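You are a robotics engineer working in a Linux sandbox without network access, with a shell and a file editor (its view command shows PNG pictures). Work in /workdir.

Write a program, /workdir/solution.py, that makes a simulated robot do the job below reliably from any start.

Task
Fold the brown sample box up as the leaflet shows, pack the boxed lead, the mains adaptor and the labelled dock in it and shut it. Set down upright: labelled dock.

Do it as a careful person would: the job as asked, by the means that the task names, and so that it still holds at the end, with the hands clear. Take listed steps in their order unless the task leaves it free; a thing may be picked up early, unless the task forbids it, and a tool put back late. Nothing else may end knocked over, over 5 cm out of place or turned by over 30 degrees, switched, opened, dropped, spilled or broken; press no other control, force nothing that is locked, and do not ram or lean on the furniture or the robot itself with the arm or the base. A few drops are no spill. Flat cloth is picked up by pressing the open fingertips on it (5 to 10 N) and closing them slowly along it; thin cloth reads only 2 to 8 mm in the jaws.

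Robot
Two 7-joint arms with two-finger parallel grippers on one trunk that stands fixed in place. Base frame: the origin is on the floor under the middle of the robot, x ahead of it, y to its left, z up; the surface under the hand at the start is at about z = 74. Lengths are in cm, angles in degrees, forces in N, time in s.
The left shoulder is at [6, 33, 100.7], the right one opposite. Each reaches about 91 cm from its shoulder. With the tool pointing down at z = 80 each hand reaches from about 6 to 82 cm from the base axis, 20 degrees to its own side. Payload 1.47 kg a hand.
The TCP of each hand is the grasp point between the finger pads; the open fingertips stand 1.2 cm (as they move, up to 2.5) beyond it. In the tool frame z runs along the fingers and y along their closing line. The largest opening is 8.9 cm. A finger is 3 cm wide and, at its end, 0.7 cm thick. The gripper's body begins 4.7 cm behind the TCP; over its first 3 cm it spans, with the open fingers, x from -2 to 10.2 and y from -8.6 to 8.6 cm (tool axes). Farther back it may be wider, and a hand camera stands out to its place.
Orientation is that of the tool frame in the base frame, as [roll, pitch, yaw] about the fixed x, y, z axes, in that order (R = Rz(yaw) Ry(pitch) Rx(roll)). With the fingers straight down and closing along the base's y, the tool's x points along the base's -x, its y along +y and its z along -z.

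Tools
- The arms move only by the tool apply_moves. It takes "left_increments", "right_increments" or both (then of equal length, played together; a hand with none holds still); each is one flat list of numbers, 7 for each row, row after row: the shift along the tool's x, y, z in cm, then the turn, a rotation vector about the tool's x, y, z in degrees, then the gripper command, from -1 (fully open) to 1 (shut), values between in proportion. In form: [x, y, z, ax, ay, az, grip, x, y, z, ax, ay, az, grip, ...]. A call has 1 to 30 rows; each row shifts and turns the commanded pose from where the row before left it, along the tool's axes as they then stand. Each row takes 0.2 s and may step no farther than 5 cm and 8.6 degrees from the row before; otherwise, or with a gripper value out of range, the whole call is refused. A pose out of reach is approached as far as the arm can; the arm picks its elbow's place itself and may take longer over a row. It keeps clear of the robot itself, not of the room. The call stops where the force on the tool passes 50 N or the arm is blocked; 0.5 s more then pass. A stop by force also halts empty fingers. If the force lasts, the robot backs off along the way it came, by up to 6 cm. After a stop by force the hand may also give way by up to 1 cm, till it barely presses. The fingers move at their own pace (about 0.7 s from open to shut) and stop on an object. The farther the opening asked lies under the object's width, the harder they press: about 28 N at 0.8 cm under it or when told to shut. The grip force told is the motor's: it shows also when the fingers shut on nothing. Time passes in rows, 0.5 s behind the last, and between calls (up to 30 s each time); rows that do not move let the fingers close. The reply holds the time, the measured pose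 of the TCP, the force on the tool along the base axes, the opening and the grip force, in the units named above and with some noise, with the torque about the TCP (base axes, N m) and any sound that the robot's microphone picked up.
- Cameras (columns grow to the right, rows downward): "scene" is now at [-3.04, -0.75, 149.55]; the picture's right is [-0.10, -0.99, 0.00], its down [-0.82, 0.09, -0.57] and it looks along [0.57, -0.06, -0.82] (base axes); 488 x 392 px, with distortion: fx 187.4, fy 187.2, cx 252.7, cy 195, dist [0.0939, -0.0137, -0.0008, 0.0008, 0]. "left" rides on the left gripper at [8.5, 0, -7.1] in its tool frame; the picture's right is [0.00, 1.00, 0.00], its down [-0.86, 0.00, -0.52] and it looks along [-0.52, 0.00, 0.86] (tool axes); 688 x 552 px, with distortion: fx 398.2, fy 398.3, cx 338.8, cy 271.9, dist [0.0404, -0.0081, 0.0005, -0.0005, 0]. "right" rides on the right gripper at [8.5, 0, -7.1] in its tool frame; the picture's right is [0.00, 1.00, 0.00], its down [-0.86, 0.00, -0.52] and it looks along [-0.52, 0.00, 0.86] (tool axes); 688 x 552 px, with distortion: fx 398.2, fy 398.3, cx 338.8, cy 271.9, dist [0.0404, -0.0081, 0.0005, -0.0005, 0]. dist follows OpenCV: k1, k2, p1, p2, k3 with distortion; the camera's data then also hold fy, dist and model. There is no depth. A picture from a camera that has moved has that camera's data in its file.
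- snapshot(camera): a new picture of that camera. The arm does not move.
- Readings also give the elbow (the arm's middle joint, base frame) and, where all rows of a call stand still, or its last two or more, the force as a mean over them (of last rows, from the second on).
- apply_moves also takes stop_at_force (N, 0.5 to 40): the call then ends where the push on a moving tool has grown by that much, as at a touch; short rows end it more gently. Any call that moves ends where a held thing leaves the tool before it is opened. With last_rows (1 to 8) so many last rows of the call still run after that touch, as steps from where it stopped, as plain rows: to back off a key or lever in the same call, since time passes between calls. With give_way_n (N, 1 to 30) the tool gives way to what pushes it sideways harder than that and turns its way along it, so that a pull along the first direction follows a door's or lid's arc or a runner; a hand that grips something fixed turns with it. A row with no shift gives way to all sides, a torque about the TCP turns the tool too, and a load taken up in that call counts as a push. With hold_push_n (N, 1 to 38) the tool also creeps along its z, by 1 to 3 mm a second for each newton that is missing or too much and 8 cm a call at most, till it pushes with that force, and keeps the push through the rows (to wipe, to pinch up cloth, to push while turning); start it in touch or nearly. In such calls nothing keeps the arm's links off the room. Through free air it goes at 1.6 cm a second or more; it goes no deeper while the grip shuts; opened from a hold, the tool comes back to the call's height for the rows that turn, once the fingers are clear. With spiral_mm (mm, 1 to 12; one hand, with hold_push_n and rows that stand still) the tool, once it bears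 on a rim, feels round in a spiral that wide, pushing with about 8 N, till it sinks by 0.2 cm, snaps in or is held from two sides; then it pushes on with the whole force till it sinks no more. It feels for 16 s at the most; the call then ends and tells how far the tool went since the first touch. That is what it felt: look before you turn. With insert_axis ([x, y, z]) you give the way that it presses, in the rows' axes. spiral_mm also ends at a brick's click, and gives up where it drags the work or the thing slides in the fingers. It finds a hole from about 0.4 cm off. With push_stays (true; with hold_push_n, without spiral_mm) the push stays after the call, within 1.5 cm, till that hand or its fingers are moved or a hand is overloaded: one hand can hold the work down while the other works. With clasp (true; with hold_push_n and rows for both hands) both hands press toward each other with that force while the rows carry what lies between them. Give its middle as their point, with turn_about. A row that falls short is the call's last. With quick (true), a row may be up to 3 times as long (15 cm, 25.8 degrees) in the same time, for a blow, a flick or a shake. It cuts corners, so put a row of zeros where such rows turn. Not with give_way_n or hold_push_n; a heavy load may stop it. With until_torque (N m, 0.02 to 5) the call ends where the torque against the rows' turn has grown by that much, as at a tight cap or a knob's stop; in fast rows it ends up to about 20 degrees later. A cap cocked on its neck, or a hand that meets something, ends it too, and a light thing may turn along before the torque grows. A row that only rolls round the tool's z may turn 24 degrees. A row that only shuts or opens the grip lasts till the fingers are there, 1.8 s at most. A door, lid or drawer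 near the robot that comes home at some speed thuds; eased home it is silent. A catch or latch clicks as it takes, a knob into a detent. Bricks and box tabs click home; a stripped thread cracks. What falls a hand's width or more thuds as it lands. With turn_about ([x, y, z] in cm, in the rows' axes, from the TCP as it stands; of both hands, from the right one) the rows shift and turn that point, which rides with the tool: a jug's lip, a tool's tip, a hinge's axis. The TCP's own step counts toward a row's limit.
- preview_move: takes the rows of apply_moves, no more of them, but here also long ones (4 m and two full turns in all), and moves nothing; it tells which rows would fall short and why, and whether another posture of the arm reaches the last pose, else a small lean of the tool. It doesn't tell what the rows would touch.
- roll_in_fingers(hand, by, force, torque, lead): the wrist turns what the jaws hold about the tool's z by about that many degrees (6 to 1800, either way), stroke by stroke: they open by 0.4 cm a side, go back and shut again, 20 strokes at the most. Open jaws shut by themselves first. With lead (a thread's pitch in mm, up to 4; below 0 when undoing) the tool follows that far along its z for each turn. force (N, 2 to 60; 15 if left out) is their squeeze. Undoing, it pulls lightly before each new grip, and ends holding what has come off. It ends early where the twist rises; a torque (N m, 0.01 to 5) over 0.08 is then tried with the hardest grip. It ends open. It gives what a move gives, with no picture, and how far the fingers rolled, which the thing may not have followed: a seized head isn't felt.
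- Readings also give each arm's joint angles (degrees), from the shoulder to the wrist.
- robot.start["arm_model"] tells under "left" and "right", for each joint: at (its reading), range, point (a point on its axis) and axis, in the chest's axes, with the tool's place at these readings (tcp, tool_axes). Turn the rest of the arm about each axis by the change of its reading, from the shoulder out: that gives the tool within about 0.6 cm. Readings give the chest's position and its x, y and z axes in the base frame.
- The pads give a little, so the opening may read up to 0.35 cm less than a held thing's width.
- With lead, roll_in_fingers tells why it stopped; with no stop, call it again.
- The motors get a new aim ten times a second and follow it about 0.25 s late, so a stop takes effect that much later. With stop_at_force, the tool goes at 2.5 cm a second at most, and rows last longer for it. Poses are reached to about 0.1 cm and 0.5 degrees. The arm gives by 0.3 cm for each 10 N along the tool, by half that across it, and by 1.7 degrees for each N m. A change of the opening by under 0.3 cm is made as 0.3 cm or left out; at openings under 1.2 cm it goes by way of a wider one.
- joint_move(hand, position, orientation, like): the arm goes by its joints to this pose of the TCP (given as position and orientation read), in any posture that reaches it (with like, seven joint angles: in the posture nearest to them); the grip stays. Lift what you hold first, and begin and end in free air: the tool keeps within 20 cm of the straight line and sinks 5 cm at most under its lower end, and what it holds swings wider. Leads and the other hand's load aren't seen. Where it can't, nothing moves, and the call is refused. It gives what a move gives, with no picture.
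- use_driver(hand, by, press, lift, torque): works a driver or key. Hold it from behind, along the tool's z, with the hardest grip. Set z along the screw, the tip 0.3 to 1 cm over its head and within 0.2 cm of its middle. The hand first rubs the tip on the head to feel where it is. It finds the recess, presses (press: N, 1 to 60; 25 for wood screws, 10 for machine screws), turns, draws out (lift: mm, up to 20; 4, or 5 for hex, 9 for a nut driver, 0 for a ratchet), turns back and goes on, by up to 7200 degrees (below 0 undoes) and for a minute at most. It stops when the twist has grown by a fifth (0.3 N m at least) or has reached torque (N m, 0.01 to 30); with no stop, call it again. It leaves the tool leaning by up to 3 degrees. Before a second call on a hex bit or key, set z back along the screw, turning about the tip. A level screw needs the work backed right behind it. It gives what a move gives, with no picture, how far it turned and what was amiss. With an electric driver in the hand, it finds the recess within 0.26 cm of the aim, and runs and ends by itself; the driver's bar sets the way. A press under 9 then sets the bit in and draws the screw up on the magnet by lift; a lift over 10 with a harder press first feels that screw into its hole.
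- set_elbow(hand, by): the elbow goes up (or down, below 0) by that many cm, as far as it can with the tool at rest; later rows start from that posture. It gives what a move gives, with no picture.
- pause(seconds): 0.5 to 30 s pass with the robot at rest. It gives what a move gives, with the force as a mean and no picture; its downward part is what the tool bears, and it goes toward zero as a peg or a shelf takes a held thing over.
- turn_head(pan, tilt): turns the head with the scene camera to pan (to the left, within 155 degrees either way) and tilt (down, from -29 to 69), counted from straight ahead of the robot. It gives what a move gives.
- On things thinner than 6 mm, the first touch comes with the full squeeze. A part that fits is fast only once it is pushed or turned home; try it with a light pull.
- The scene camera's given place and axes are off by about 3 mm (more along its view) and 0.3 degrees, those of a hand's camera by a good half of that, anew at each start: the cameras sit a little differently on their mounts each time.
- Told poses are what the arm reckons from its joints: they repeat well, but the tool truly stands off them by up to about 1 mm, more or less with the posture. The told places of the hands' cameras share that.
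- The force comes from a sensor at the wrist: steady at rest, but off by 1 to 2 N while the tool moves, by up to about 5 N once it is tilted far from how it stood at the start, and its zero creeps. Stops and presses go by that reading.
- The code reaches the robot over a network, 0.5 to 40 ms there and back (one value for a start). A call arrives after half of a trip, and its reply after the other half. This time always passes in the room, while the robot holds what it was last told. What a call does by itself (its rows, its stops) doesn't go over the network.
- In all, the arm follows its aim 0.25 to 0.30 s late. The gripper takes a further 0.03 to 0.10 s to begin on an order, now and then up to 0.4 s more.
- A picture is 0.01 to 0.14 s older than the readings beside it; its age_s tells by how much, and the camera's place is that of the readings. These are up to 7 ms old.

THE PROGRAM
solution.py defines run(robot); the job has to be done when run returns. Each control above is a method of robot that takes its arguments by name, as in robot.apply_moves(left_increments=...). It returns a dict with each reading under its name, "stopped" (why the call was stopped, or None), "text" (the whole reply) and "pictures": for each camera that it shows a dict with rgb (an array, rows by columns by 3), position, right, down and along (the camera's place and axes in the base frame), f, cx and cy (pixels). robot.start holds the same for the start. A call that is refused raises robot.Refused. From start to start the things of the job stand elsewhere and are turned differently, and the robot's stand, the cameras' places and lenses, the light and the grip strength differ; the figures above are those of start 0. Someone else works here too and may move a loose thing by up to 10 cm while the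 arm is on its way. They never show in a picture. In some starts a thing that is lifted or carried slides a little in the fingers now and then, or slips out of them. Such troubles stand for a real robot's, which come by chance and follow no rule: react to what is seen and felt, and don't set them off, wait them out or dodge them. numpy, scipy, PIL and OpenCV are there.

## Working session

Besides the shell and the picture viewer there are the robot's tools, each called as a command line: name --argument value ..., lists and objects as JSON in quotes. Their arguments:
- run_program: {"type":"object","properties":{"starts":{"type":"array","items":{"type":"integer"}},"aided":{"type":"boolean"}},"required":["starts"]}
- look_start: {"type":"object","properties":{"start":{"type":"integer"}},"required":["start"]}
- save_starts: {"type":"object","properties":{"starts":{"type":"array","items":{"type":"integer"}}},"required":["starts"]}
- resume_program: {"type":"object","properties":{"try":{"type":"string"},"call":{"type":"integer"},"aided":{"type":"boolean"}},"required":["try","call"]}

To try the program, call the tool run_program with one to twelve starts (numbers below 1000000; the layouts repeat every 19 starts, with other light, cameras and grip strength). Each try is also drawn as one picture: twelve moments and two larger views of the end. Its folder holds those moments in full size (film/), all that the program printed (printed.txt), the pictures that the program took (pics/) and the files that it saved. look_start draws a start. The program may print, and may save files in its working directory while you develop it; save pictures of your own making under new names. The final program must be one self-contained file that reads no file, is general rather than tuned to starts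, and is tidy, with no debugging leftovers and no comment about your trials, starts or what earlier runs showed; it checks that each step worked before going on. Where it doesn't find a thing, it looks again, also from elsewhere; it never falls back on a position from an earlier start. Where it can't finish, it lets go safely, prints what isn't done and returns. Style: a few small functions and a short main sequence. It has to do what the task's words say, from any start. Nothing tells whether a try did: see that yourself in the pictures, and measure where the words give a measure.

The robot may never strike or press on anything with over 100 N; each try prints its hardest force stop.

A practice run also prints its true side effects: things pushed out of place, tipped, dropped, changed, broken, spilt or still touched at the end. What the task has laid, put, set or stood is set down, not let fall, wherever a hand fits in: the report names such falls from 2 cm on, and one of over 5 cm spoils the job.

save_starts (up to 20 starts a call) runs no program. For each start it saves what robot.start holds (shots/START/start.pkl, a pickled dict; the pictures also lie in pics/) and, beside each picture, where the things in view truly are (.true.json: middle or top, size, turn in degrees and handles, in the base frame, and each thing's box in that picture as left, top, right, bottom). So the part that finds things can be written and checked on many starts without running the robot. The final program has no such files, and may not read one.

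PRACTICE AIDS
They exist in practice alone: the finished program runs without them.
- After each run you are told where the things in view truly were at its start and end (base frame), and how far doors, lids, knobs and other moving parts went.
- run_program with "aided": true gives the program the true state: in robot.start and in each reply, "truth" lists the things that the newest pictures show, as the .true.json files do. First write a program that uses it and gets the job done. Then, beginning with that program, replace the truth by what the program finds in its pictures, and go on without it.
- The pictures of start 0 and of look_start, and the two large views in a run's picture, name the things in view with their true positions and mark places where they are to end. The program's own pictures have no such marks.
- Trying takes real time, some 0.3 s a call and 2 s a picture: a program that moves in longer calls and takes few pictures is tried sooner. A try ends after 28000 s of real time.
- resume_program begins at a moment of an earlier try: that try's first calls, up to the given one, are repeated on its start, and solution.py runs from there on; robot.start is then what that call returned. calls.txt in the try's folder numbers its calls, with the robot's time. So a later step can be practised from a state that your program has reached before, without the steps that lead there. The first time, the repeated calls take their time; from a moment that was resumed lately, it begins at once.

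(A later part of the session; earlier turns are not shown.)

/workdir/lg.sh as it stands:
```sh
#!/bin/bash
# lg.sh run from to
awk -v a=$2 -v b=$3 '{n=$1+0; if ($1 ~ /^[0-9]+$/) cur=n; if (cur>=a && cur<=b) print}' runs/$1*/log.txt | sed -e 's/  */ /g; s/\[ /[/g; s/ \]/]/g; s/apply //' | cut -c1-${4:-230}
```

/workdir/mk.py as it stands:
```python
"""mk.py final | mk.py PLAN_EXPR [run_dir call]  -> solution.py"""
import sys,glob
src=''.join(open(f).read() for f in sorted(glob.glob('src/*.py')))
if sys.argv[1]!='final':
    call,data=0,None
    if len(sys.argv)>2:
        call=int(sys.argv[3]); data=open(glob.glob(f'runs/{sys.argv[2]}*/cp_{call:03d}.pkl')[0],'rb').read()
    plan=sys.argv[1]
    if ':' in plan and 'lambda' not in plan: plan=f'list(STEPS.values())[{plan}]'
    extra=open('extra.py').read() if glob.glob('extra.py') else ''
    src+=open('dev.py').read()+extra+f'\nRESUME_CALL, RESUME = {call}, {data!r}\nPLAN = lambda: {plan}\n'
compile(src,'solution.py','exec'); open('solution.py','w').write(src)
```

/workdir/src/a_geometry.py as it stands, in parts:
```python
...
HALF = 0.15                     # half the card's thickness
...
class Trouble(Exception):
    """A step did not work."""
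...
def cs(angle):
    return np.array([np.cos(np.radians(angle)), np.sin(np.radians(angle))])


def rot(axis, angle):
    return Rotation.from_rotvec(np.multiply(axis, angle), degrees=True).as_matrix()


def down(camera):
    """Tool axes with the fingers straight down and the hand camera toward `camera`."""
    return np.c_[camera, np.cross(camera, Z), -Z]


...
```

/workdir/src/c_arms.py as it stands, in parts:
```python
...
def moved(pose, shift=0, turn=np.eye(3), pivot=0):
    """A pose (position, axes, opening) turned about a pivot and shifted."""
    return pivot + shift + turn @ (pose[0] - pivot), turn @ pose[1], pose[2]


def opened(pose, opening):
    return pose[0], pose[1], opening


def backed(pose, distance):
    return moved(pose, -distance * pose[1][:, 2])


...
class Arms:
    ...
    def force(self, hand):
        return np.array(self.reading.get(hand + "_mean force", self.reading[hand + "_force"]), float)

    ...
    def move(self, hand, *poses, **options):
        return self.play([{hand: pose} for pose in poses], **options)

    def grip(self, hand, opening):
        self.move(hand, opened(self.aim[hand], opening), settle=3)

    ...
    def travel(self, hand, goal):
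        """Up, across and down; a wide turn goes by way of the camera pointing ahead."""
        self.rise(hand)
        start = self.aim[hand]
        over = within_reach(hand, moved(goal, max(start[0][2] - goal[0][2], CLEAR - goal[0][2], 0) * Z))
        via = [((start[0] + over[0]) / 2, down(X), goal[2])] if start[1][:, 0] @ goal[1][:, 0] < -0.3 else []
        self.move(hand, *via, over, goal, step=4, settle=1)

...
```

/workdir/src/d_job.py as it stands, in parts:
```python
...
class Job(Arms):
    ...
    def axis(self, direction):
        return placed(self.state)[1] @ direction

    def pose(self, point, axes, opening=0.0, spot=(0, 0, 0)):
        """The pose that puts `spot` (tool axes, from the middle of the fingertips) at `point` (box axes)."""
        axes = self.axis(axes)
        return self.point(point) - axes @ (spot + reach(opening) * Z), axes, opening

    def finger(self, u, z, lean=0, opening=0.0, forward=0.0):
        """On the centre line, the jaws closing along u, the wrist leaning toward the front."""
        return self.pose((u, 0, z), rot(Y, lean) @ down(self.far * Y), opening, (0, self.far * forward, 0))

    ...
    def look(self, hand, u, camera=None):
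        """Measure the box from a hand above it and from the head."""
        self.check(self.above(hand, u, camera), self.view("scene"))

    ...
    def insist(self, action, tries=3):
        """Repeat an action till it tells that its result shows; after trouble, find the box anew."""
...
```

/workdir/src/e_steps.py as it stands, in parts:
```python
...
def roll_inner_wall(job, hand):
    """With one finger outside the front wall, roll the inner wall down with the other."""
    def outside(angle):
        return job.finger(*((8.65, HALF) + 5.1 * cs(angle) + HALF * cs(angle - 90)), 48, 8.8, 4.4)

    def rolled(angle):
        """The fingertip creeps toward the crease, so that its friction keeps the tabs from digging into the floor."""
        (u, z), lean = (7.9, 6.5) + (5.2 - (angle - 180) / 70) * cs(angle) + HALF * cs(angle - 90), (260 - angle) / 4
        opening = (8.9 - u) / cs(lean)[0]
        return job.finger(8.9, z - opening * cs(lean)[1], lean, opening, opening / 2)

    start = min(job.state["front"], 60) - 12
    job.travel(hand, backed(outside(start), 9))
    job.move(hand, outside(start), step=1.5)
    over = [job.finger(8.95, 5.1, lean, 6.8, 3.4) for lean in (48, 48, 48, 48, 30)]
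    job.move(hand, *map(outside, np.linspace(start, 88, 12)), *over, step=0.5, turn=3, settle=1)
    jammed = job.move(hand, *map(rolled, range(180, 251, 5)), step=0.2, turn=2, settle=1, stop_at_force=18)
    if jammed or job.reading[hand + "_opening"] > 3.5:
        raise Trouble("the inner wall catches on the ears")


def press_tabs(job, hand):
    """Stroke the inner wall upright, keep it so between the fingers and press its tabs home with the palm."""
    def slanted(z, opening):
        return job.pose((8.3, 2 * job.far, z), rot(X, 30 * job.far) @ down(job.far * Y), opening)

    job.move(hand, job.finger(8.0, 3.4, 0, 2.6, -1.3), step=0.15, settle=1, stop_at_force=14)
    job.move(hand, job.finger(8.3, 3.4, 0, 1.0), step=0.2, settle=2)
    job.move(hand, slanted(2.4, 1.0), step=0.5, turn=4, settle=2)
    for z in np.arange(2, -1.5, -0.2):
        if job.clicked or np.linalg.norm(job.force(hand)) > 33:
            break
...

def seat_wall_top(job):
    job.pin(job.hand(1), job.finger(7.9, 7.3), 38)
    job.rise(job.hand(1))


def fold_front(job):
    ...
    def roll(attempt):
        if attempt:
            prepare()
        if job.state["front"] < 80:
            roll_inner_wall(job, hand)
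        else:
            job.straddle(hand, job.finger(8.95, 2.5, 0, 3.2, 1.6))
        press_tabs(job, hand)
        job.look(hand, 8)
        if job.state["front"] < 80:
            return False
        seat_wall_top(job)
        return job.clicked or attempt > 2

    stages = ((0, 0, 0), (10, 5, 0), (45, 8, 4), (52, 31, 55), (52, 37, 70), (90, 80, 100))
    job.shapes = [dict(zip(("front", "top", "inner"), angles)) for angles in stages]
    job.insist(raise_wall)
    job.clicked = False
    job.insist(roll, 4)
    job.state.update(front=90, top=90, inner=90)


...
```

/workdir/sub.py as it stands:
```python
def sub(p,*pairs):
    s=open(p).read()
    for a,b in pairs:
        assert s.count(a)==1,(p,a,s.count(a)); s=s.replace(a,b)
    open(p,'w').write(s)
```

resume_program --try "runs/048_start18" --call 198 --aided true

```text
start 18: the program ran to its end; ended at 523 s after 28 calls; force stops 0; side effects: sample box is still touched; picture: runs/049_start18/film.png
truly, at the start (base frame, cm): brown sample box middle [44.5, 24.1, 74.1], turned 179.0 degrees; boxed lead middle [55.5, -32.1, 75.4], turned -126.0 degrees; brown sample box inside top [44.5, 24.0, 74.3], turned 179.0 degrees; mains adaptor middle [49.1, -27.0, 75.7], turned -131.0 degrees; labelled dock middle [42.5, -21.7, 76.8], turned -124.0 degrees; brown sample box left side middle [58.8, 23.8, 74.1], turned to 0.0 degrees (shut 90.0, open 0.0); brown sample box left back ear middle [58.5, 12.5, 74.1], turned to 0.0 degrees (shut 90.0, open 0.0); brown sample box back wall middle [44.2, 12.3, 74.1], turned to -0.0 degrees (shut 90.0, open 0.0); brown sample box left front ear middle [59.0, 35.0, 74.1], turned to -0.0 degrees (shut 90.0, open 0.0); brown sample box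 front wall middle [44.8, 35.9, 74.1], turned to -0.0 degrees (shut 90.0, open 0.0); brown sample box wall top middle [44.9, 39.4, 74.1], turned to -0.0 degrees (shut 90.0, open 0.0); brown sample box left lid wing middle [57.0, 0.3, 74.1], turned to 0.0 degrees (shut 90.0, open 0.0); brown sample box lid middle [43.9, 1.0, 74.1], turned to 0.0 degrees (shut 90.0, open 0.0); brown sample box inner wall middle [44.9, 42.9, 74.1], turned to -0.0 degrees (shut 90.0, open 0.0); brown sample box right side middle [30.2, 24.5, 74.1], turned to 0.0 degrees (shut 90.0, open 0.0); brown sample box right back ear middle [29.9, 13.2, 74.1], turned to 0.0 degrees (shut 90.0, open 0.0)
truly, at the end (base frame, cm): brown sample box middle [49.4, 26.1, 74.1], turned -180.0 degrees; brown sample box inside top [49.4, 26.0, 74.3], turned -180.0 degrees; labelled dock middle [42.5, -21.7, 76.8], turned -124.0 degrees; brown sample box back wall middle [49.5, 14.3, 74.1], turned to 0.0 degrees (shut 90.0, open 0.0); brown sample box left back ear middle [57.7, 17.5, 77.3], turned to 83.8 degrees (shut 90.0, open 0.0); brown sample box right back ear middle [41.2, 17.5, 77.3], turned to 83.4 degrees (shut 90.0, open 0.0); brown sample box left side middle [60.6, 26.1, 77.3], turned to 89.1 degrees (shut 90.0, open 0.0); brown sample box inner wall middle [49.4, 34.1, 77.5], turned to 98.7 degrees (shut 90.0, open 0.0); brown sample box right side middle [38.3, 26.1, 77.3], turned to 89.9 degrees (shut 90.0, open 0.0); brown sample box front wall middle [49.4, 34.8, 77.3], turned to 89.6 degrees (shut 90.0, open 0.0); brown sample box wall top middle [49.4, 34.5, 80.5], turned to 80.6 degrees (shut 90.0, open 0.0); brown sample box left front ear middle [57.7, 34.5, 77.3], turned to 89.6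 degrees (shut 90.0, open 0.0); brown sample box right front ear middle [41.2, 34.5, 77.3], turned to 89.6 degrees (shut 90.0, open 0.0); brown sample box lid middle [49.5, 3.0, 74.1], turned to -0.0 degrees (shut 90.0, open 0.0); brown sample box left lid wing middle [62.6, 2.6, 74.2], turned to 0.0 degrees (shut 90.0, open 0.0); brown sample box right lid wing middle [36.3, 2.6, 74.2], turned to 0.1 degrees (shut 90.0, open 0.0)
truly, parts that move: brown sample box left side turns from 90 (shut) to 0 (open) degrees: 0 at the start, 0 to 147.3 on the way, 89.1 at the end; brown sample box left back ear turns from 90 (shut) to 0 (open) degrees: 0 at the start, -28.5 to 142.6 on the way, 83.8 at the end; brown sample box back wall turns from 90 (shut) to 0 (open) degrees: -0 at the start, -5.9 to 1.2 on the way, 0 at the end; brown sample box left front ear turns from 90 (shut) to 0 (open) degrees: -0 at the start, -28.6 to 144.8 on the way, 89.6 at the end; brown sample box front wall turns from 90 (shut) to 0 (open) degrees: -0 at the start, -0 to 90.5 on the way, 89.6 at the end; brown sample box wall top turns from 90 (shut) to 0 (open) degrees: -0 at the start, -0 to 97.9 on the way, 80.6 at the end; brown sample box left lid wing turns from 90 (shut) to 0 (open) degrees: 0 at the start, 0 to 0 on the way, 0 at the end; brown sample box lid turns from 90 (shut) to 0 (open) degrees: 0 at the start, 0 to 4.1 on the way, -0 at the end
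DONE
t=522 calls=226 (49.4,26.2,89.9) err(0.0,0.1,-0.1) tilt 0/0 fr=89/90 to=80/81 in=100/99 s+=90/90 e++=85/90 e-+=84/83 s-=89/89 e+-=87/90 e--=85/84
```

```bash
cd /workdir && ./lg.sh 049_start18 200 226 170 | sed 's/roll2//'
```

```text
200 467s  l[49.4 36.7 81.3] F[-0.2 -0.2 0.2] w8.8/0 
201 473s  l[49.4 33.6 82.4] F[0.3 1.9 -1.1] w5.9/1 {fr=89 to=57 e++=90 s-=86 e+-=91} 
202 480s  l[49.5 33. 77.8] F[1.5 2.2 3.] w4.1/4 {fr=90 to=97 in=50 s-=90 box[49.4 26.2 74.1 -180. 0.]} 
203 481s  l[49.5 33.1 77.6] F[-0.1 2.5 6.] w3.7/4 {in=54} 
204 483s  l[49.5 33.7 77.6] F[-1.2 6.7 8.1] w2.7/16 {to=95 in=67 e+-=90} 
205 485s  l[49.5 34. 77.7] F[-1. 4.5 6.] w2.2/15 {fr=89 to=84 in=83} 
206 487s  l[49.5 34.5 77.7] F[-0.6 4.5 5.4] w1.6/14 {to=73 in=100} 
207 489s  l[49.5 34.6 77.7] F[-0.3 -1.1 6.1] w1.6/28 {to=71 in=103} 
208 491s  l[49.5 34.5 77.7] F[-1.3 -0.6 6.3] w1.4/28 
209 492s  l[49.5 34.6 77.6] F[-2.3 2.3 7.8] w0.9/21 {to=72 in=108} 
210 496s pause  
211 498s  l[49.5 34.6 77.6] F[-6.5 3. 18.9] w0.9/22 {fr=90 to=74 in=106} 
212 500s  l[49.5 34.6 77.6] F[-0.1 3.1 5.6] w0.9/20 
213 502s grip< l[49.5 34.5 77.6] F[-0.2 -0.6 0.1] w1.1/0 {to=77 in=102} 
214 506s  l[50.1 34.5 78.6] F[-1.9 2.8 0.2] w1.1/1 {to=79 in=101 s-=89} 
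215 508s  l[50.2 34.5 78.3] F[-0.9 2.5 1.9] w1.1/2 
216 509s  l[50.2 34.4 78.1] F[-0.3 2.9 2.1] w1.1/1 
217 510s  l[50.2 34.4 77.9] F[-0.5 2.8 2.4] w1.1/2 
218 512s  l[50.2 34.4 77.7] F[-0.5 2.8 2.3] w1.1/2 
219 513s  l[50.2 34.4 77.6] F[-1. 2.9 3.9] w1.1/1 {to=80 in=99} 
220 514s  l[50.2 34.4 77.6] F[-2.5 3. 8.] w1.1/1 !! heard: click, click
221 516s  l[50.2 34.3 78.5] F[-0.3 -0.2 0.1] w3.0/0 
222 519s rise<travel<above l[50.1 34.3 92.] F[-0.5 0.5 -0.2] w3.0/0 
223 522s travel<above<look l[49.4 34.1 100.4] F[-0.4 -0.3 0.2] w0.0/23 q[-91 -40 70 117 38 82 57] e[11.2 15.4 124.1] 
224 522s snaps left view<dev_view<above 
225 522s snaps scene view<dev_view<look 
 FIT 202cm 0.1s (49.4,26.2,89.9) err(0.0,0.1,-0.1) tilt 0/0 fr=89/90 to=80/81 in=100/99 s+=90/90 e++=85/90 e-+=84/83 s-=89/89 e+-=87/90 e--=85/84
## DONE
== CP 225 END
226 522s snaps scene view<dev_view 
## t=522 calls=226 (49.4,26.2,89.9) err(0.0,0.1,-0.1) tilt 0/0 fr=89/90 to=80/81 in=100/99 s+=90/90 e++=85/90 e-+=84/83 s-=89/89 e+-=87/90 e--=85/84
```

```bash
cd /workdir && rm extra.py && cat > ed.py <<'EOF'
from sub import sub
s=open('src/e_steps.py').read()
a=s.index('    def rolled(angle):'); b=s.index('def seat_wall_top')
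s=s[:a]+'''    def rolled(angle):
        (u, z), lean = (7.9, 6.4) + (4 + (angle - 180) / 36) * cs(angle) + HALF * cs(angle - 90), (245 - angle) / 3.3
        opening = (8.9 - u) / cs(lean)[0]
        return job.finger(8.9, z - opening * cs(lean)[1], lean, opening, opening / 2)

    start = min(job.state["front"], 60) - 12
    job.travel(hand, backed(outside(start), 9))
    job.move(hand, outside(start), step=1.5)
    over = [job.finger(8.95, 5.1, lean, 5.8, 2.9) for lean in (48, 48, 48, 48, 30)]
    job.move(hand, *map(outside, np.linspace(start, 88, 12)), *over, step=0.5, turn=3, settle=1)
    jammed = job.move(hand, *map(rolled, range(180, 246, 5)), step=0.2, turn=2, settle=1, stop_at_force=18)
    if jammed or job.reading[hand + "_opening"] > 4.8:
        raise Trouble("the inner wall catches on the ears")


def press_tabs(job, hand):
    """Pinch the double wall low down, leaning out a while to lift the tabs over the floor, and press them home."""
    stages = ((3.0, 0), (2.5, 4), (2.0, 8), (1.5, 11), (1.2, 5), (0.9, 0))
    pinch = [opened(job.finger(8.85, 1.2, lean, opening, opening / 2), max(opening - 0.9, 0)) for opening, lean in stages]
    job.move(hand, *pinch, step=0.08, turn=1, settle=8)
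    job.grip(hand, 0.95)
    job.move(hand, job.finger(8.35, -0.3, 0, 0.95), step=0.1, stop_at_force=26)
    job.move(hand, job.finger(8.35, 2, 0, 0.95), job.finger(8.35, 2, 0, 3), settle=3)


'''+s[b:]
open('src/e_steps.py','w').write(s)
sub('src/e_steps.py',
('''        job.look(hand, 8)
        if job.state["front"] < 80:
            return False
        seat_wall_top(job)
        return job.clicked or attempt > 2
''','''        job.look(hand, 8)
        return job.state["front"] > 80 and (job.clicked or attempt > 2)
'''),
('''    job.insist(roll, 4)
''','''    job.insist(roll, 4)
    seat_wall_top(job)
'''))
EOF
python3 ed.py && cat > extra.py <<'EOF'

def roll2(job):
    hand = job.hand(1)
    roll_inner_wall(job, hand); press_tabs(job, hand); job.look(hand, 8); seat_wall_top(job); job.look(hand, 8)
EOF
python3 mk.py '[roll2]' 048_start18 198
```

```text
(no output)
```

resume_program --try "runs/048_start18" --call 198 --aided true

```text
start 18: the program ran to its end; ended at 528 s after 25 calls; force stops 0; side effects: none; picture: runs/050_start18/film.png
truly, at the start (base frame, cm): brown sample box middle [44.5, 24.1, 74.1], turned 179.0 degrees; boxed lead middle [55.5, -32.1, 75.4], turned -126.0 degrees; brown sample box inside top [44.5, 24.0, 74.3], turned 179.0 degrees; mains adaptor middle [49.1, -27.0, 75.7], turned -131.0 degrees; labelled dock middle [42.5, -21.7, 76.8], turned -124.0 degrees; brown sample box left side middle [58.8, 23.8, 74.1], turned to 0.0 degrees (shut 90.0, open 0.0); brown sample box left back ear middle [58.5, 12.5, 74.1], turned to 0.0 degrees (shut 90.0, open 0.0); brown sample box back wall middle [44.2, 12.3, 74.1], turned to -0.0 degrees (shut 90.0, open 0.0); brown sample box left front ear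 middle [59.0, 35.0, 74.1], turned to -0.0 degrees (shut 90.0, open 0.0); brown sample box front wall middle [44.8, 35.9, 74.1], turned to -0.0 degrees (shut 90.0, open 0.0); brown sample box wall top middle [44.9, 39.4, 74.1], turned to -0.0 degrees (shut 90.0, open 0.0); brown sample box left lid wing middle [57.0, 0.3, 74.1], turned to 0.0 degrees (shut 90.0, open 0.0); brown sample box lid middle [43.9, 1.0, 74.1], turned to 0.0 degrees (shut 90.0, open 0.0); brown sample box inner wall middle [44.9, 42.9, 74.1], turned to -0.0 degrees (shut 90.0, open 0.0); brown sample box right side middle [30.2, 24.5, 74.1], turned to 0.0 degrees (shut 90.0, open 0.0); brown sample box right back ear middle [29.9, 13.2, 74.1], turned to 0.0 degrees (shut 90.0, open 0.0)
truly, at the end (base frame, cm): brown sample box middle [49.4, 26.1, 74.2], turned -180.0 degrees; boxed lead middle [55.5, -32.1, 75.4], turned -126.0 degrees; brown sample box inside top [49.4, 26.0, 74.3], turned -180.0 degrees; mains adaptor middle [49.1, -27.0, 75.7], turned -131.0 degrees; labelled dock middle [42.5, -21.7, 76.8], turned -124.0 degrees; brown sample box wall top middle [49.4, 34.5, 80.4], turned to 94.8 degrees (shut 90.0, open 0.0); brown sample box front wall middle [49.4, 34.8, 77.3], turned to 89.6 degrees (shut 90.0, open 0.0); brown sample box inner wall middle [49.4, 34.1, 77.3], turned to 84.6 degrees (shut 90.0, open 0.0); brown sample box left side middle [60.6, 26.1, 77.3], turned to 89.8 degrees (shut 90.0, open 0.0); brown sample box right side middle [38.3, 26.1, 77.3], turned to 89.9 degrees (shut 90.0, open 0.0); yellow tray middle [49.1, -27.0, 74.6], turned -128.0 degrees; brown sample box left back ear middle [57.7, 17.5, 77.3], turned to 83.8 degrees (shut 90.0, open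 0.0); brown sample box right back ear middle [41.2, 17.5, 77.3], turned to 83.4 degrees (shut 90.0, open 0.0); brown sample box back wall middle [49.5, 14.3, 74.2], turned to -0.0 degrees (shut 90.0, open 0.0); polishing cloth middle [74.4, -37.8, 76.2], its own corners [[74.2, -35.5, 74.3], [64.8, -38.6, 74.1], [76.6, -34.5, 79.1], [85.9, -39.0, 74.1]], 19% lying open; brown sample box lid flap middle [49.5, -7.8, 74.2], turned to 0.2 degrees (shut 90.0, open 0.0)
truly, parts that move: brown sample box left side turns from 90 (shut) to 0 (open) degrees: 0 at the start, 0 to 90.2 on the way, 89.8 at the end; brown sample box left back ear turns from 90 (shut) to 0 (open) degrees: 0 at the start, 0 to 83.8 on the way, 83.8 at the end; brown sample box back wall turns from 90 (shut) to 0 (open) degrees: -0 at the start, -0 to -0 on the way, -0 at the end; brown sample box left front ear turns from 90 (shut) to 0 (open) degrees: -0 at the start, -0 to 91 on the way, 89.6 at the end; brown sample box front wall turns from 90 (shut) to 0 (open) degrees: -0 at the start, -0 to 90 on the way, 89.6 at the end; brown sample box wall top turns from 90 (shut) to 0 (open) degrees: -0 at the start, -0 to 97.1 on the way, 94.8 at the end; brown sample box left lid wing turns from 90 (shut) to 0 (open) degrees: 0 at the start, 0 to 0 on the way, 0 at the end; brown sample box lid turns from 90 (shut) to 0 (open) degrees: 0 at the start, 0 to 0 on the way, 0 at the end
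DONE
t=528 calls=223 (49.4,26.1,89.9) err(0.0,0.0,-0.1) tilt 0/0 fr=89/90 to=80/95 in=100/85 s+=90/90 e++=86/90 e-+=84/83 s-=90/90 e+-=87/90 e--=85/84
```

```bash
cd /workdir && ./lg.sh 050_start18 200 226 170 | sed 's/<roll2//' | grep -v snaps
```

```text
200 467s roll_inner_wall l[49.4 36.7 81.3] F[0. 0.1 0.] w8.8/0 
201 473s roll_inner_wall l[49.4 33.5 82.3] F[-0.5 1.7 -0.7] w5.8/1 {fr=89 to=57 e++=90 s-=86 e+-=91} 
202 480s roll_inner_wall l[49.5 33.1 78.1] F[-0.8 2.3 4.6] w4.0/4 {fr=90 to=97 in=50 s-=90 box[49.4 26.2 74.1 -180. 0.]} 
203 482s roll_inner_wall l[49.5 33.1 77.8] F[0. 2.7 4.2] w3.7/4 {in=54 e+-=90} 
204 489s press_tabs l[49.5 34.4 77.9] F[0.3 -0.3 4.4] w1.4/28 {to=72 in=103} 
205 492s press_tabs l[49.5 34.5 77.9] F[1.4 1.8 3.6] w0.9/22 {in=109} 
206 494s grip<press_tabs l[49.5 34.5 77.8] F[-0. -0.2 -0.1] w1.0/2 {to=78 in=102} 
207 497s press_tabs l[49.5 34.5 76.8] F[-5.5 1.7 12.7] w1.0/2 {to=82 in=98} !! heard: click, click
208 499s press_tabs l[49.4 34.4 78.5] F[-0.5 -0.2 0.1] w3.0/0 
209 501s rise<travel<above l[49.4 34.5 92.] F[-0.5 -0.2 -0.2] w3.0/0 
210 505s travel<above<look l[49.4 34.1 100.5] F[-0.4 -0.1 0.4] w0.0/22 q[-4 -8 2 119 0 69 88] e[7.3 32.9 130.4] 
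 FIT 260cm 0.2s (49.4,26.1,89.9) err(0.0,-0.1,-0.1) tilt 0/0 fr=89/90 to=80/82 in=100/98 s+=90/90 e++=85/90 e-+=84/83 s-=90/89 e+-=87/90 e--=85/84
213 507s rise<park<pin r[49.1 22. 90.] F[1.2 -0.4 0.4] w0.0/20 
214 509s rise<park<pin r[49.2 22.1 98.1] F[1. -0.5 0.5] w0.0/20 
215 512s joint swing<park<pin r[54. -31. 102.] F[0.3 0.8 -0.2] w0.0/21 q[10 0 -8 108 0 72 2] e[11.3 -32.8 130.] 
216 516s travel<press<pin l[49.5 34. 90.8] F[-0.3 -0.5 0.] w0.0/22 q[2 -2 -3 130 0 53 -1] e[10.1 33.1 130.2] 
217 519s press<pin<seat_wall_top l[49.5 34. 83.8] F[-0.5 -0.4 0.5] w0.0/22 
218 523s press<pin<seat_wall_top l[49.6 34. 82.9] F[-14.3 -0.1 31.7] w0.0/22 {to=95 in=85} 
219 524s rise<seat_wall_top l[49.5 34.1 90.2] F[-0.4 -0.5 -0.1] w0.0/22 
220 528s travel<above<look l[49.5 34.1 100.4] F[-0.3 -0.5 0.] w0.0/23 q[-2 -8 1 119 0 68 89] e[7.2 33. 130.4] 
 FIT 278cm 0.1s (49.4,26.1,89.9) err(0.0,0.0,-0.1) tilt 0/0 fr=89/90 to=80/95 in=100/85 s+=90/90 e++=86/90 e-+=84/83 s-=90/90 e+-=87/90 e--=85/84
## DONE
== CP 222 END
## t=528 calls=223 (49.4,26.1,89.9) err(0.0,0.0,-0.1) tilt 0/0 fr=89/90 to=80/95 in=100/85 s+=90/90 e++=86/90 e-+=84/83 s-=90/90 e+-=87/90 e--=85/84
```

```bash
cd /workdir && cat > ed.py <<'EOF'
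from sub import sub
sub('src/e_steps.py',
('''and press them home."""
''','''and press them home with the palm."""
    def slanted(z, opening):
        return job.pose((8.3, 2 * job.far, z), rot(X, 30 * job.far) @ down(job.far * Y), opening)

'''),
("job.finger(8.85, 1.2, lean,","job.finger(8.85, 0.9, lean,"),
("(angle - 180) / 36)","(angle - 180) / 33)"),
('''    job.move(hand, job.finger(8.35, -0.3, 0, 0.95), step=0.1, stop_at_force=26)
    job.move(hand, job.finger(8.35, 2, 0, 0.95), job.finger(8.35, 2, 0, 3), settle=3)
''','''    job.move(hand, job.finger(8.35, 2.6, 0, 0.95), slanted(2.4, 0.95), step=0.5, turn=4, settle=1)
    job.move(hand, slanted(-1, 0.95), step=0.12, stop_at_force=30)
    job.move(hand, slanted(2.4, 0.95), slanted(2.4, 3), settle=3)
'''))
EOF
python3 ed.py && grep "== CP" runs/047_start10/log.txt | grep fold_front; cat > extra.py <<'EOF'

def roll2(job):
    hand = job.hand(1); job.clicked = False
    roll_inner_wall(job, hand); press_tabs(job, hand); job.look(hand, 8)
EOF
python3 mk.py '[roll2]' 047_start10 $(grep "== CP" runs/047_start10/log.txt | grep fold_front | tail -1 | cut -d' ' -f3)
```

```text
== CP 223 STEP fold_front
== CP 223 fold_front
== CP 268 fold_front
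```

resume_program --try "runs/047_start10" --call 268 --aided true

```text
start 10: the program ran to its end; ended at 668 s after 16 calls; force stops 0; side effects: sample box is still touched; picture: runs/051_start10/film.png
truly, at the start (base frame, cm): brown sample box middle [57.1, 26.3, 74.1], turned -20.0 degrees; boxed lead middle [58.2, -38.2, 75.4], turned -167.0 degrees; brown sample box inside top [57.1, 26.5, 74.3], turned -20.0 degrees; mains adaptor middle [56.7, -30.2, 75.7], turned -172.0 degrees; labelled dock middle [55.0, -21.8, 76.8], turned -165.0 degrees; yellow tray middle [56.7, -30.2, 74.6], turned -169.0 degrees; brown sample box left front ear middle [39.7, 20.8, 74.1], turned to -0.0 degrees (shut 90.0, open 0.0); brown sample box front wall middle [52.9, 15.2, 74.1], turned to -0.0 degrees (shut 90.0, open 0.0); brown sample box wall top middle [51.7, 12.0, 74.1], turned to 0.0 degrees (shut 90.0, open 0.0); brown sample box inner wall middle [50.5, 8.8, 74.1], turned to 0.0 degrees (shut 90.0, open 0.0); brown sample box left side middle [43.6, 31.3, 74.1], turned to 0.0 degrees (shut 90.0, open 0.0); brown sample box right front ear middle [66.5, 10.8, 74.1], turned to -0.0 degrees (shut 90.0, open 0.0); brown sample box left back ear middle [47.6, 41.9, 74.1], turned to 0.0 degrees (shut 90.0, open 0.0); brown sample box back wall middle [61.2, 37.4, 74.1], turned to -0.0 degrees (shut 90.0, open 0.0); brown sample box right side middle [70.5, 21.3, 74.1], turned to 0.0 degrees (shut 90.0, open 0.0)
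truly, at the end (base frame, cm): brown sample box middle [55.4, 21.6, 74.1], turned 0.0 degrees; brown sample box inside top [55.4, 21.8, 74.3], turned 0.0 degrees; labelled dock middle [55.0, -21.8, 76.8], turned -165.0 degrees; brown sample box back wall middle [55.3, 33.4, 74.1], turned to 0.0 degrees (shut 90.0, open 0.0); brown sample box left back ear middle [47.0, 30.1, 77.4], turned to 86.1 degrees (shut 90.0, open 0.0); brown sample box right back ear middle [63.7, 30.3, 77.5], turned to 84.2 degrees (shut 90.0, open 0.0); brown sample box left side middle [44.1, 21.5, 77.3], turned to 88.1 degrees (shut 90.0, open 0.0); brown sample box right side middle [66.7, 21.7, 77.3], turned to 86.7 degrees (shut 90.0, open 0.0); brown sample box inner wall middle [55.5, 11.9, 80.9], turned to 68.3 degrees (shut 90.0, open 0.0); brown sample box front wall middle [55.5, 11.0, 76.6], turned to 51.4 degrees (shut 90.0, open 0.0); brown sample box left front ear middle [47.2, 13.0, 77.4], turned to 85.8 degrees (shut 90.0, open 0.0); brown sample box right front ear middle [63.9, 13.1, 77.5], turned to 84.7 degrees (shut 90.0, open 0.0); brown sample box wall top middle [55.5, 9.0, 79.4], turned to 38.9 degrees (shut 90.0, open 0.0); brown sample box lid middle [55.2, 44.7, 74.1], turned to -0.0 degrees (shut 90.0, open 0.0); brown sample box left lid wing middle [42.1, 45.0, 74.2], turned to 0.1 degrees (shut 90.0, open 0.0); brown sample box right lid wing middle [68.3, 45.2, 74.2], turned to 0.0 degrees (shut 90.0, open 0.0)
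truly, parts that move: brown sample box left front ear turns from 90 (shut) to 0 (open) degrees: -0 at the start, -38.7 to 142.8 on the way, 85.8 at the end; brown sample box front wall turns from 90 (shut) to 0 (open) degrees: -0 at the start, -6.8 to 90.8 on the way, 51.4 at the end; brown sample box wall top turns from 90 (shut) to 0 (open) degrees: 0 at the start, -0.1 to 71.8 on the way, 38.9 at the end; brown sample box inner wall turns from 90 (shut) to 0 (open) degrees: 0 at the start, 0 to 114.9 on the way, 68.3 at the end; brown sample box left side turns from 90 (shut) to 0 (open) degrees: 0 at the start, 0 to 149.7 on the way, 88.1 at the end; brown sample box right front ear turns from 90 (shut) to 0 (open) degrees: -0 at the start, -27.9 to 141.7 on the way, 84.7 at the end; brown sample box left back ear turns from 90 (shut) to 0 (open) degrees: 0 at the start, -38.7 to 146.3 on the way, 86.1 at the end; brown sample box back wall turns from 90 (shut) to 0 (open) degrees: -0 at the start, -1.9 to 1.3 on the way, 0 at the end
DONE
t=667 calls=284 (55.4,21.7,-89.5) err(-0.0,0.1,0.5) tilt 0/0 fr=52/51 to=34/39 in=72/68 s+=87/87 e++=84/85 e-+=87/84 s-=85/88 e+-=83/86 e--=87/86
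```

```bash
cd /workdir && ./lg.sh 051_start10 268 326 170 | sed 's/<roll2//' | grep -v snaps
```

```text
269 624s travel<roll_inner_wall r[55.3 4.3 87.4] F[-0.2 -0.7 0.6] w8.8/0 q[2 29 29 109 56 36 -20] e[24.2 -29.9 124.1] {fr=51 to=39 in=38 s+=87 e++=85 e-+=84 s-=87 e
270 626s roll_inner_wall r[55.4 11. 81.4] F[-0.1 -0.8 0.5] w8.8/0 
271 632s roll_inner_wall r[55.3 14.2 82.4] F[-0.5 -1.9 0.9] w5.8/0 {fr=88 to=41 in=39 s+=85 e++=89 e+-=89} 
272 639s roll_inner_wall r[55.3 14.8 78.1] F[1.7 0.4 0.5] w4.0/2 {to=62 in=86 s+=87} STOP stopped in row 30 (right hand): the held thing left the tool; the commande
273 640s roll_inner_wall r[55.3 14.7 77.8] F[0.4 -0.6 3.3] w3.7/1 {to=63 in=89} 
274 647s press_tabs r[55.4 13.3 77.5] F[3.7 0.7 0.5] w0.9/22 {fr=90 to=66 in=114 s+=88} 
275 650s press_tabs r[55.4 13.3 77.5] F[1.5 -0.5 1.4] w0.9/21 
276 651s grip<press_tabs r[55.3 13.3 77.4] F[0. 0.7 1.5] w1.0/1 
277 654s press_tabs r[56.1 13.4 78.7] F[-2.8 -0.9 1.7] w1.0/3 {to=63 in=115} 
278 660s press_tabs r[56.3 13.4 77.7] F[-0.3 -0.7 2.4] w1.0/3 {to=69 in=110} STOP stopped in row 28 (right hand): the force on the tool changed by as much as was as
279 662s press_tabs r[55.9 13.5 78.5] F[-0.9 1.9 0.4] w3.1/1 {to=59 in=106} 
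280 664s rise<travel<above r[55.9 13.5 91.9] F[0.1 -0.4 0.1] w3.0/0 {fr=51 to=39 in=68 s+=87 e++=85 e+-=86} 
281 667s travel<above<look r[54. 12.4 100.4] F[-0.1 -0.4 0.3] w0.0/22 q[57 47 -30 46 21 91 125] e[21.7 -13.9 117.4] 
 FIT 266cm 0.2s (55.4,21.7,-89.5) err(-0.0,0.1,0.5) tilt 0/0 fr=52/51 to=34/39 in=72/68 s+=87/87 e++=84/85 e-+=87/84 s-=85/88 e+-=83/86 e--=87/86
## DONE
== CP 283 END
## t=667 calls=284 (55.4,21.7,-89.5) err(-0.0,0.1,0.5) tilt 0/0 fr=52/51 to=34/39 in=72/68 s+=87/87 e++=84/85 e-+=87/84 s-=85/88 e+-=83/86 e--=87/86
```

```bash
cd /workdir && cat > ed.py <<'EOF'
from sub import sub
sub('src/e_steps.py',
('''    job.move(hand, slanted(-1, 0.95), step=0.12, stop_at_force=30)
''','''    height = 2.0
    for _ in range(18):
        if job.clicked:
            break
        height -= np.clip((43 - np.linalg.norm(job.force(hand))) / 45, 0, 0.4)
        job.move(hand, slanted(max(height, -1.5), 0.95), step=0.15, settle=2)
'''))
EOF
python3 ed.py && python3 mk.py '[roll2]' 047_start10 268
```

```text
(no output)
```

resume_program --try "runs/047_start10" --call 268 --aided true

```text
start 10: the program ran to its end; ended at 689 s after 34 calls; force stops 0; side effects: sample box is still touched; picture: runs/052_start10/film.png
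truly, at the start (base frame, cm): brown sample box middle [57.1, 26.3, 74.1], turned -20.0 degrees; boxed lead middle [58.2, -38.2, 75.4], turned -167.0 degrees; brown sample box inside top [57.1, 26.5, 74.3], turned -20.0 degrees; mains adaptor middle [56.7, -30.2, 75.7], turned -172.0 degrees; labelled dock middle [55.0, -21.8, 76.8], turned -165.0 degrees; yellow tray middle [56.7, -30.2, 74.6], turned -169.0 degrees; brown sample box left front ear middle [39.7, 20.8, 74.1], turned to -0.0 degrees (shut 90.0, open 0.0); brown sample box front wall middle [52.9, 15.2, 74.1], turned to -0.0 degrees (shut 90.0, open 0.0); brown sample box wall top middle [51.7, 12.0, 74.1], turned to 0.0 degrees (shut 90.0, open 0.0); brown sample box inner wall middle [50.5, 8.8, 74.1], turned to 0.0 degrees (shut 90.0, open 0.0); brown sample box left side middle [43.6, 31.3, 74.1], turned to 0.0 degrees (shut 90.0, open 0.0); brown sample box right front ear middle [66.5, 10.8, 74.1], turned to -0.0 degrees (shut 90.0, open 0.0); brown sample box left back ear middle [47.6, 41.9, 74.1], turned to 0.0 degrees (shut 90.0, open 0.0); brown sample box back wall middle [61.2, 37.4, 74.1], turned to -0.0 degrees (shut 90.0, open 0.0); brown sample box right side middle [70.5, 21.3, 74.1], turned to 0.0 degrees (shut 90.0, open 0.0)
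truly, at the end (base frame, cm): brown sample box middle [55.5, 21.7, 74.1], turned 1.0 degrees; brown sample box inside top [55.5, 21.8, 74.3], turned 1.0 degrees; labelled dock middle [55.0, -21.8, 76.8], turned -165.0 degrees; brown sample box back wall middle [55.3, 33.5, 74.1], turned to 0.0 degrees (shut 90.0, open 0.0); brown sample box left back ear middle [47.1, 30.1, 77.4], turned to 86.1 degrees (shut 90.0, open 0.0); brown sample box right back ear middle [63.8, 30.4, 77.5], turned to 84.2 degrees (shut 90.0, open 0.0); brown sample box left side middle [44.2, 21.5, 77.3], turned to 88.1 degrees (shut 90.0, open 0.0); brown sample box right side middle [66.8, 21.8, 77.3], turned to 86.7 degrees (shut 90.0, open 0.0); brown sample box inner wall middle [55.5, 12.0, 80.9], turned to 68.7 degrees (shut 90.0, open 0.0); brown sample box front wall middle [55.6, 11.0, 76.6], turned to 51.7 degrees (shut 90.0, open 0.0); brown sample box left front ear middle [47.2, 13.0, 77.4], turned to 85.8 degrees (shut 90.0, open 0.0); brown sample box right front ear middle [63.9, 13.2, 77.5], turned to 84.8 degrees (shut 90.0, open 0.0); brown sample box wall top middle [55.6, 9.1, 79.4], turned to 38.9 degrees (shut 90.0, open 0.0); brown sample box lid middle [55.2, 44.8, 74.2], turned to -0.0 degrees (shut 90.0, open 0.0); brown sample box left lid wing middle [42.1, 45.0, 74.2], turned to 0.1 degrees (shut 90.0, open 0.0); brown sample box right lid wing middle [68.4, 45.3, 74.2], turned to 0.0 degrees (shut 90.0, open 0.0)
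truly, parts that move: brown sample box left front ear turns from 90 (shut) to 0 (open) degrees: -0 at the start, -0 to 90.1 on the way, 85.8 at the end; brown sample box front wall turns from 90 (shut) to 0 (open) degrees: -0 at the start, -0 to 90.4 on the way, 51.7 at the end; brown sample box wall top turns from 90 (shut) to 0 (open) degrees: 0 at the start, 0 to 68.9 on the way, 38.9 at the end; brown sample box inner wall turns from 90 (shut) to 0 (open) degrees: 0 at the start, 0 to 115.4 on the way, 68.7 at the end; brown sample box left side turns from 90 (shut) to 0 (open) degrees: 0 at the start, 0 to 88.3 on the way, 88.1 at the end; brown sample box right front ear turns from 90 (shut) to 0 (open) degrees: -0 at the start, -0 to 90.2 on the way, 84.8 at the end; brown sample box left back ear turns from 90 (shut) to 0 (open) degrees: 0 at the start, 0 to 86.1 on the way, 86.1 at the end; brown sample box back wall turns from 90 (shut) to 0 (open) degrees: -0 at the start, -0 to -0 on the way, 0 at the end
DONE
t=689 calls=302 (55.4,21.8,-89.4) err(-0.1,0.1,-0.4) tilt 0/0 fr=52/52 to=34/39 in=72/69 s+=87/87 e++=84/85 e-+=87/84 s-=85/88 e+-=83/86 e--=87/86
```

```bash
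cd /workdir && ./lg.sh 052_start10 274 326 170 | sed 's/<roll2//' | grep -v snaps
```

```text
274 647s press_tabs r[55.3 13.3 77.5] F[3.5 0.4 0.2] w0.9/22 {fr=90 to=66 in=114 s+=88} 
275 650s press_tabs r[55.3 13.3 77.5] F[2. 1.3 0.4] w0.9/22 
276 651s grip<press_tabs r[55.2 13.3 77.4] F[0.6 1.5 -0.2] w0.9/1 
277 654s press_tabs r[55.9 13.4 78.7] F[-1.8 -0.2 2.5] w1.0/3 {to=63 in=115} 
278 656s press_tabs r[56. 13.3 77.8] F[0.7 0.5 2.7] w1.0/2 
279 658s press_tabs r[56. 13.3 77.7] F[-3. -2.4 7.3] w1.0/2 {to=64} 
280 659s press_tabs r[56. 13.4 77.7] F[-3.5 -3.7 12.5] w1.0/2 {to=66 in=112} 
281 661s press_tabs r[56. 13.4 77.6] F[-5.5 -5.6 17.] w1.1/4 {to=69 in=110} 
282 662s press_tabs r[56. 13.4 77.6] F[-8.5 -8.4 23.3] w1.1/4 
283 664s press_tabs r[56. 13.4 77.6] F[-1.7 -1.7 4.1] w1.0/3 STOP stopped in row 3 (right hand): the held thing left the tool; the commanded pose is now the measure
284 667s press_tabs r[56. 13.4 77.6] F[-14.2 -13.1 31.1] w1.1/5 
285 668s press_tabs r[56. 13.4 77.6] F[-15.3 -14.1 32.7] w1.1/5 
286 670s press_tabs r[56. 13.5 77.6] F[-15.9 -14.6 34.1] w1.1/5 
287 671s press_tabs r[56.1 13.5 77.6] F[-16.7 -15.4 35.6] w1.1/5 
288 672s press_tabs r[56.1 13.5 77.6] F[-16.3 -15. 35.4] w1.1/6 
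289 673s press_tabs r[56.1 13.5 77.6] F[-15.9 -14.8 35.2] w1.1/6 
290 674s press_tabs r[56.1 13.5 77.6] F[-15.3 -14.8 36.2] w1.1/6 
291 676s press_tabs r[56.1 13.5 77.6] F[-14.9 -14.6 36.2] w1.1/6 
292 677s press_tabs r[56.1 13.5 77.6] F[-14.6 -14.4 36.] w1.1/6 
293 678s press_tabs r[56.1 13.5 77.6] F[-14.4 -14.2 35.8] w1.1/5 
294 679s press_tabs r[56.2 13.5 77.5] F[-15.1 -13.8 37.1] w1.1/6 
295 680s press_tabs r[56.2 13.5 77.5] F[-14.8 -13.6 37.] w1.1/5 
296 681s press_tabs r[56.2 13.5 77.5] F[-14.6 -13.4 36.9] w1.1/6 
297 683s press_tabs r[56.2 13.5 78.4] F[-1.5 1.8 0.6] w3.0/1 {to=59 in=107} 
298 685s rise<travel<above r[56. 13.4 91.9] F[-0.3 -0.3 -0.1] w3.0/0 {fr=52 to=39 in=69 s+=87 e++=85 e+-=86} 
299 689s travel<above<look r[54. 12.3 100.4] F[0.1 -0.4 -0.] w0.0/23 q[57 46 -30 47 21 90 125] e[21.5 -14. 117.6] 
 FIT 278cm 0.2s (55.4,21.8,-89.4) err(-0.1,0.1,-0.4) tilt 0/0 fr=52/52 to=34/39 in=72/69 s+=87/87 e++=84/85 e-+=87/84 s-=85/88 e+-=83/86 e--=87/86
## DONE
== CP 301 END
## t=689 calls=302 (55.4,21.8,-89.4) err(-0.1,0.1,-0.4) tilt 0/0 fr=52/52 to=34/39 in=72/69 s+=87/87 e++=84/85 e-+=87/84 s-=85/88 e+-=83/86 e--=87/86
```

```bash
cd /workdir && cat > ed.py <<'EOF'
from sub import sub
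sub('src/e_steps.py',
('''    height = 2.0
    for _ in range(18):
        if job.clicked:
            break
        height -= np.clip((43 - np.linalg.norm(job.force(hand))) / 45, 0, 0.4)
        job.move(hand, slanted(max(height, -1.5), 0.95), step=0.15, settle=2)
    job.move(hand, slanted(2.4, 0.95), slanted(2.4, 3), settle=3)
''','''    job.move(hand, slanted(1.7, 0.95), slanted(1.7, 0.45), step=0.3, settle=3)
    for _ in range(16):
        if job.clicked:
            break
        force, along = job.force(hand), job.axis(Y)
        shift = 0.04 * (force @ along) * along - np.clip((43 - np.linalg.norm(force)) / 45, 0, 0.4) * Z
        job.move(hand, moved(job.aim[hand], shift), step=0.15, settle=2)
    job.move(hand, slanted(1.7, 0.45), slanted(1.7, 3), settle=3)
'''))
EOF
python3 ed.py && python3 mk.py '[roll2]' 047_start10 268
```

```text
(no output)
```

resume_program --try "runs/047_start10" --call 268 --aided true

```text
start 10: the program ran to its end; ended at 678 s after 24 calls; force stops 0; side effects: sample box is still touched; picture: runs/053_start10/film.png
truly, at the start (base frame, cm): brown sample box middle [57.1, 26.3, 74.1], turned -20.0 degrees; boxed lead middle [58.2, -38.2, 75.4], turned -167.0 degrees; brown sample box inside top [57.1, 26.5, 74.3], turned -20.0 degrees; mains adaptor middle [56.7, -30.2, 75.7], turned -172.0 degrees; labelled dock middle [55.0, -21.8, 76.8], turned -165.0 degrees; yellow tray middle [56.7, -30.2, 74.6], turned -169.0 degrees; brown sample box left front ear middle [39.7, 20.8, 74.1], turned to -0.0 degrees (shut 90.0, open 0.0); brown sample box front wall middle [52.9, 15.2, 74.1], turned to -0.0 degrees (shut 90.0, open 0.0); brown sample box wall top middle [51.7, 12.0, 74.1], turned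 to 0.0 degrees (shut 90.0, open 0.0); brown sample box inner wall middle [50.5, 8.8, 74.1], turned to 0.0 degrees (shut 90.0, open 0.0); brown sample box left side middle [43.6, 31.3, 74.1], turned to 0.0 degrees (shut 90.0, open 0.0); brown sample box right front ear middle [66.5, 10.8, 74.1], turned to -0.0 degrees (shut 90.0, open 0.0); brown sample box left back ear middle [47.6, 41.9, 74.1], turned to 0.0 degrees (shut 90.0, open 0.0); brown sample box back wall middle [61.2, 37.4, 74.1], turned to -0.0 degrees (shut 90.0, open 0.0); brown sample box right side middle [70.5, 21.3, 74.1], turned to 0.0 degrees (shut 90.0, open 0.0)
truly, at the end (base frame, cm): brown sample box middle [55.4, 21.6, 74.1], turned 0.0 degrees; brown sample box inside top [55.4, 21.8, 74.3], turned 0.0 degrees; labelled dock middle [55.0, -21.8, 76.8], turned -165.0 degrees; brown sample box back wall middle [55.3, 33.4, 74.1], turned to 0.0 degrees (shut 90.0, open 0.0); brown sample box left back ear middle [47.1, 30.1, 77.4], turned to 86.1 degrees (shut 90.0, open 0.0); brown sample box right back ear middle [63.6, 30.3, 77.4], turned to 84.2 degrees (shut 90.0, open 0.0); brown sample box left side middle [44.2, 21.5, 77.3], turned to 88.8 degrees (shut 90.0, open 0.0); brown sample box inner wall middle [55.5, 13.6, 77.5], turned to 99.9 degrees (shut 90.0, open 0.0); brown sample box right side middle [66.6, 21.7, 77.3], turned to 88.8 degrees (shut 90.0, open 0.0); brown sample box front wall middle [55.5, 12.9, 77.3], turned to 89.6 degrees (shut 90.0, open 0.0); brown sample box wall top middle [55.5, 13.3, 80.5], turned to 79.4 degrees (shut 90.0, open 0.0); brown sample box left front ear middle [47.2, 13.2, 77.4], turned to 89.6 degrees (shut 90.0, open 0.0); brown sample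 box right front ear middle [63.7, 13.3, 77.4], turned to 89.6 degrees (shut 90.0, open 0.0); brown sample box lid middle [55.2, 44.7, 74.1], turned to -0.0 degrees (shut 90.0, open 0.0); brown sample box left lid wing middle [42.1, 45.0, 74.2], turned to 0.1 degrees (shut 90.0, open 0.0); brown sample box right lid wing middle [68.4, 45.2, 74.2], turned to 0.0 degrees (shut 90.0, open 0.0)
truly, parts that move: brown sample box left front ear turns from 90 (shut) to 0 (open) degrees: -0 at the start, -0 to 89.8 on the way, 89.6 at the end; brown sample box front wall turns from 90 (shut) to 0 (open) degrees: -0 at the start, -0 to 90.2 on the way, 89.6 at the end; brown sample box wall top turns from 90 (shut) to 0 (open) degrees: 0 at the start, 0 to 80.6 on the way, 79.4 at the end; brown sample box inner wall turns from 90 (shut) to 0 (open) degrees: 0 at the start, 0 to 115.7 on the way, 99.9 at the end; brown sample box left side turns from 90 (shut) to 0 (open) degrees: 0 at the start, 0 to 88.8 on the way, 88.8 at the end; brown sample box right front ear turns from 90 (shut) to 0 (open) degrees: -0 at the start, -0 to 89.8 on the way, 89.6 at the end; brown sample box left back ear turns from 90 (shut) to 0 (open) degrees: 0 at the start, 0 to 86.1 on the way, 86.1 at the end; brown sample box back wall turns from 90 (shut) to 0 (open) degrees: -0 at the start, -0 to -0 on the way, 0 at the end
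DONE
t=678 calls=292 (55.4,21.7,-89.5) err(-0.0,0.1,0.5) tilt 0/0 fr=90/90 to=80/79 in=100/100 s+=89/89 e++=85/90 e-+=87/84 s-=89/89 e+-=85/90 e--=86/86
```

```bash
cd /workdir && ./lg.sh 053_start10 274 326 170 | sed 's/<roll2//' | grep -v snaps
```

```text
274 647s press_tabs r[55.2 13.3 77.5] F[3.1 0.4 0.7] w0.9/21 {fr=90 to=66 in=114 s+=88} 
275 650s press_tabs r[55.2 13.3 77.5] F[2.6 0.5 1.3] w0.9/20 
276 651s grip<press_tabs r[55.1 13.3 77.4] F[0.3 1.7 0.6] w1.0/1 
277 654s press_tabs r[55.9 13.4 78.7] F[-2.7 -0.8 1.4] w1.0/3 {to=63 in=115} 
278 657s press_tabs r[56.1 13.3 78.2] F[-0.9 -1.8 4.] w0.9/12 
279 658s press_tabs r[56.1 13.3 78.2] F[-3.4 -3.7 9.2] w0.9/12 
280 660s press_tabs r[56.1 13.3 78.2] F[-2.7 -4.6 13.1] w0.9/11 
281 662s press_tabs r[56.1 13.3 78.] F[-2.1 -5.3 16.1] w0.9/12 
282 663s press_tabs r[56.1 13.3 77.8] F[-1.9 -5.8 18.9] w0.9/12 {to=64} 
283 665s press_tabs r[56.1 13.3 77.8] F[-2.6 -8.1 23.4] w0.9/12 {to=66 in=114} 
284 666s press_tabs r[56.1 13.3 77.7] F[-3.2 -9.3 28.6] w0.9/12 {to=69 in=111} 
285 668s press_tabs r[56.1 13.3 77.6] F[-1. -8.7 31.3] w0.9/12 {to=74 in=106 s-=88} 
286 669s press_tabs r[56.1 13.3 77.6] F[-1.5 -9.3 33.] w0.9/12 {to=81 in=100} !! heard: click, click
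287 672s press_tabs r[55.9 13.4 77.9] F[-0.1 -0.5 0.3] w3.0/0 {to=79} 
288 674s rise<travel<above r[56. 13.4 92.] F[0.1 -0.1 0.1] w3.0/0 
289 678s travel<above<look r[53.9 12.4 100.5] F[0.1 -0.4 0.1] w0.0/22 q[56 47 -30 46 21 91 125] e[21.7 -14. 117.4] 
 FIT 211cm 0.2s (55.4,21.7,-89.5) err(-0.0,0.1,0.5) tilt 0/0 fr=90/90 to=80/79 in=100/100 s+=89/89 e++=85/90 e-+=87/84 s-=89/89 e+-=85/90 e--=86/86
## DONE
== CP 291 END
## t=678 calls=292 (55.4,21.7,-89.5) err(-0.0,0.1,0.5) tilt 0/0 fr=90/90 to=80/79 in=100/100 s+=89/89 e++=85/90 e-+=87/84 s-=89/89 e+-=85/90 e--=86/86
```

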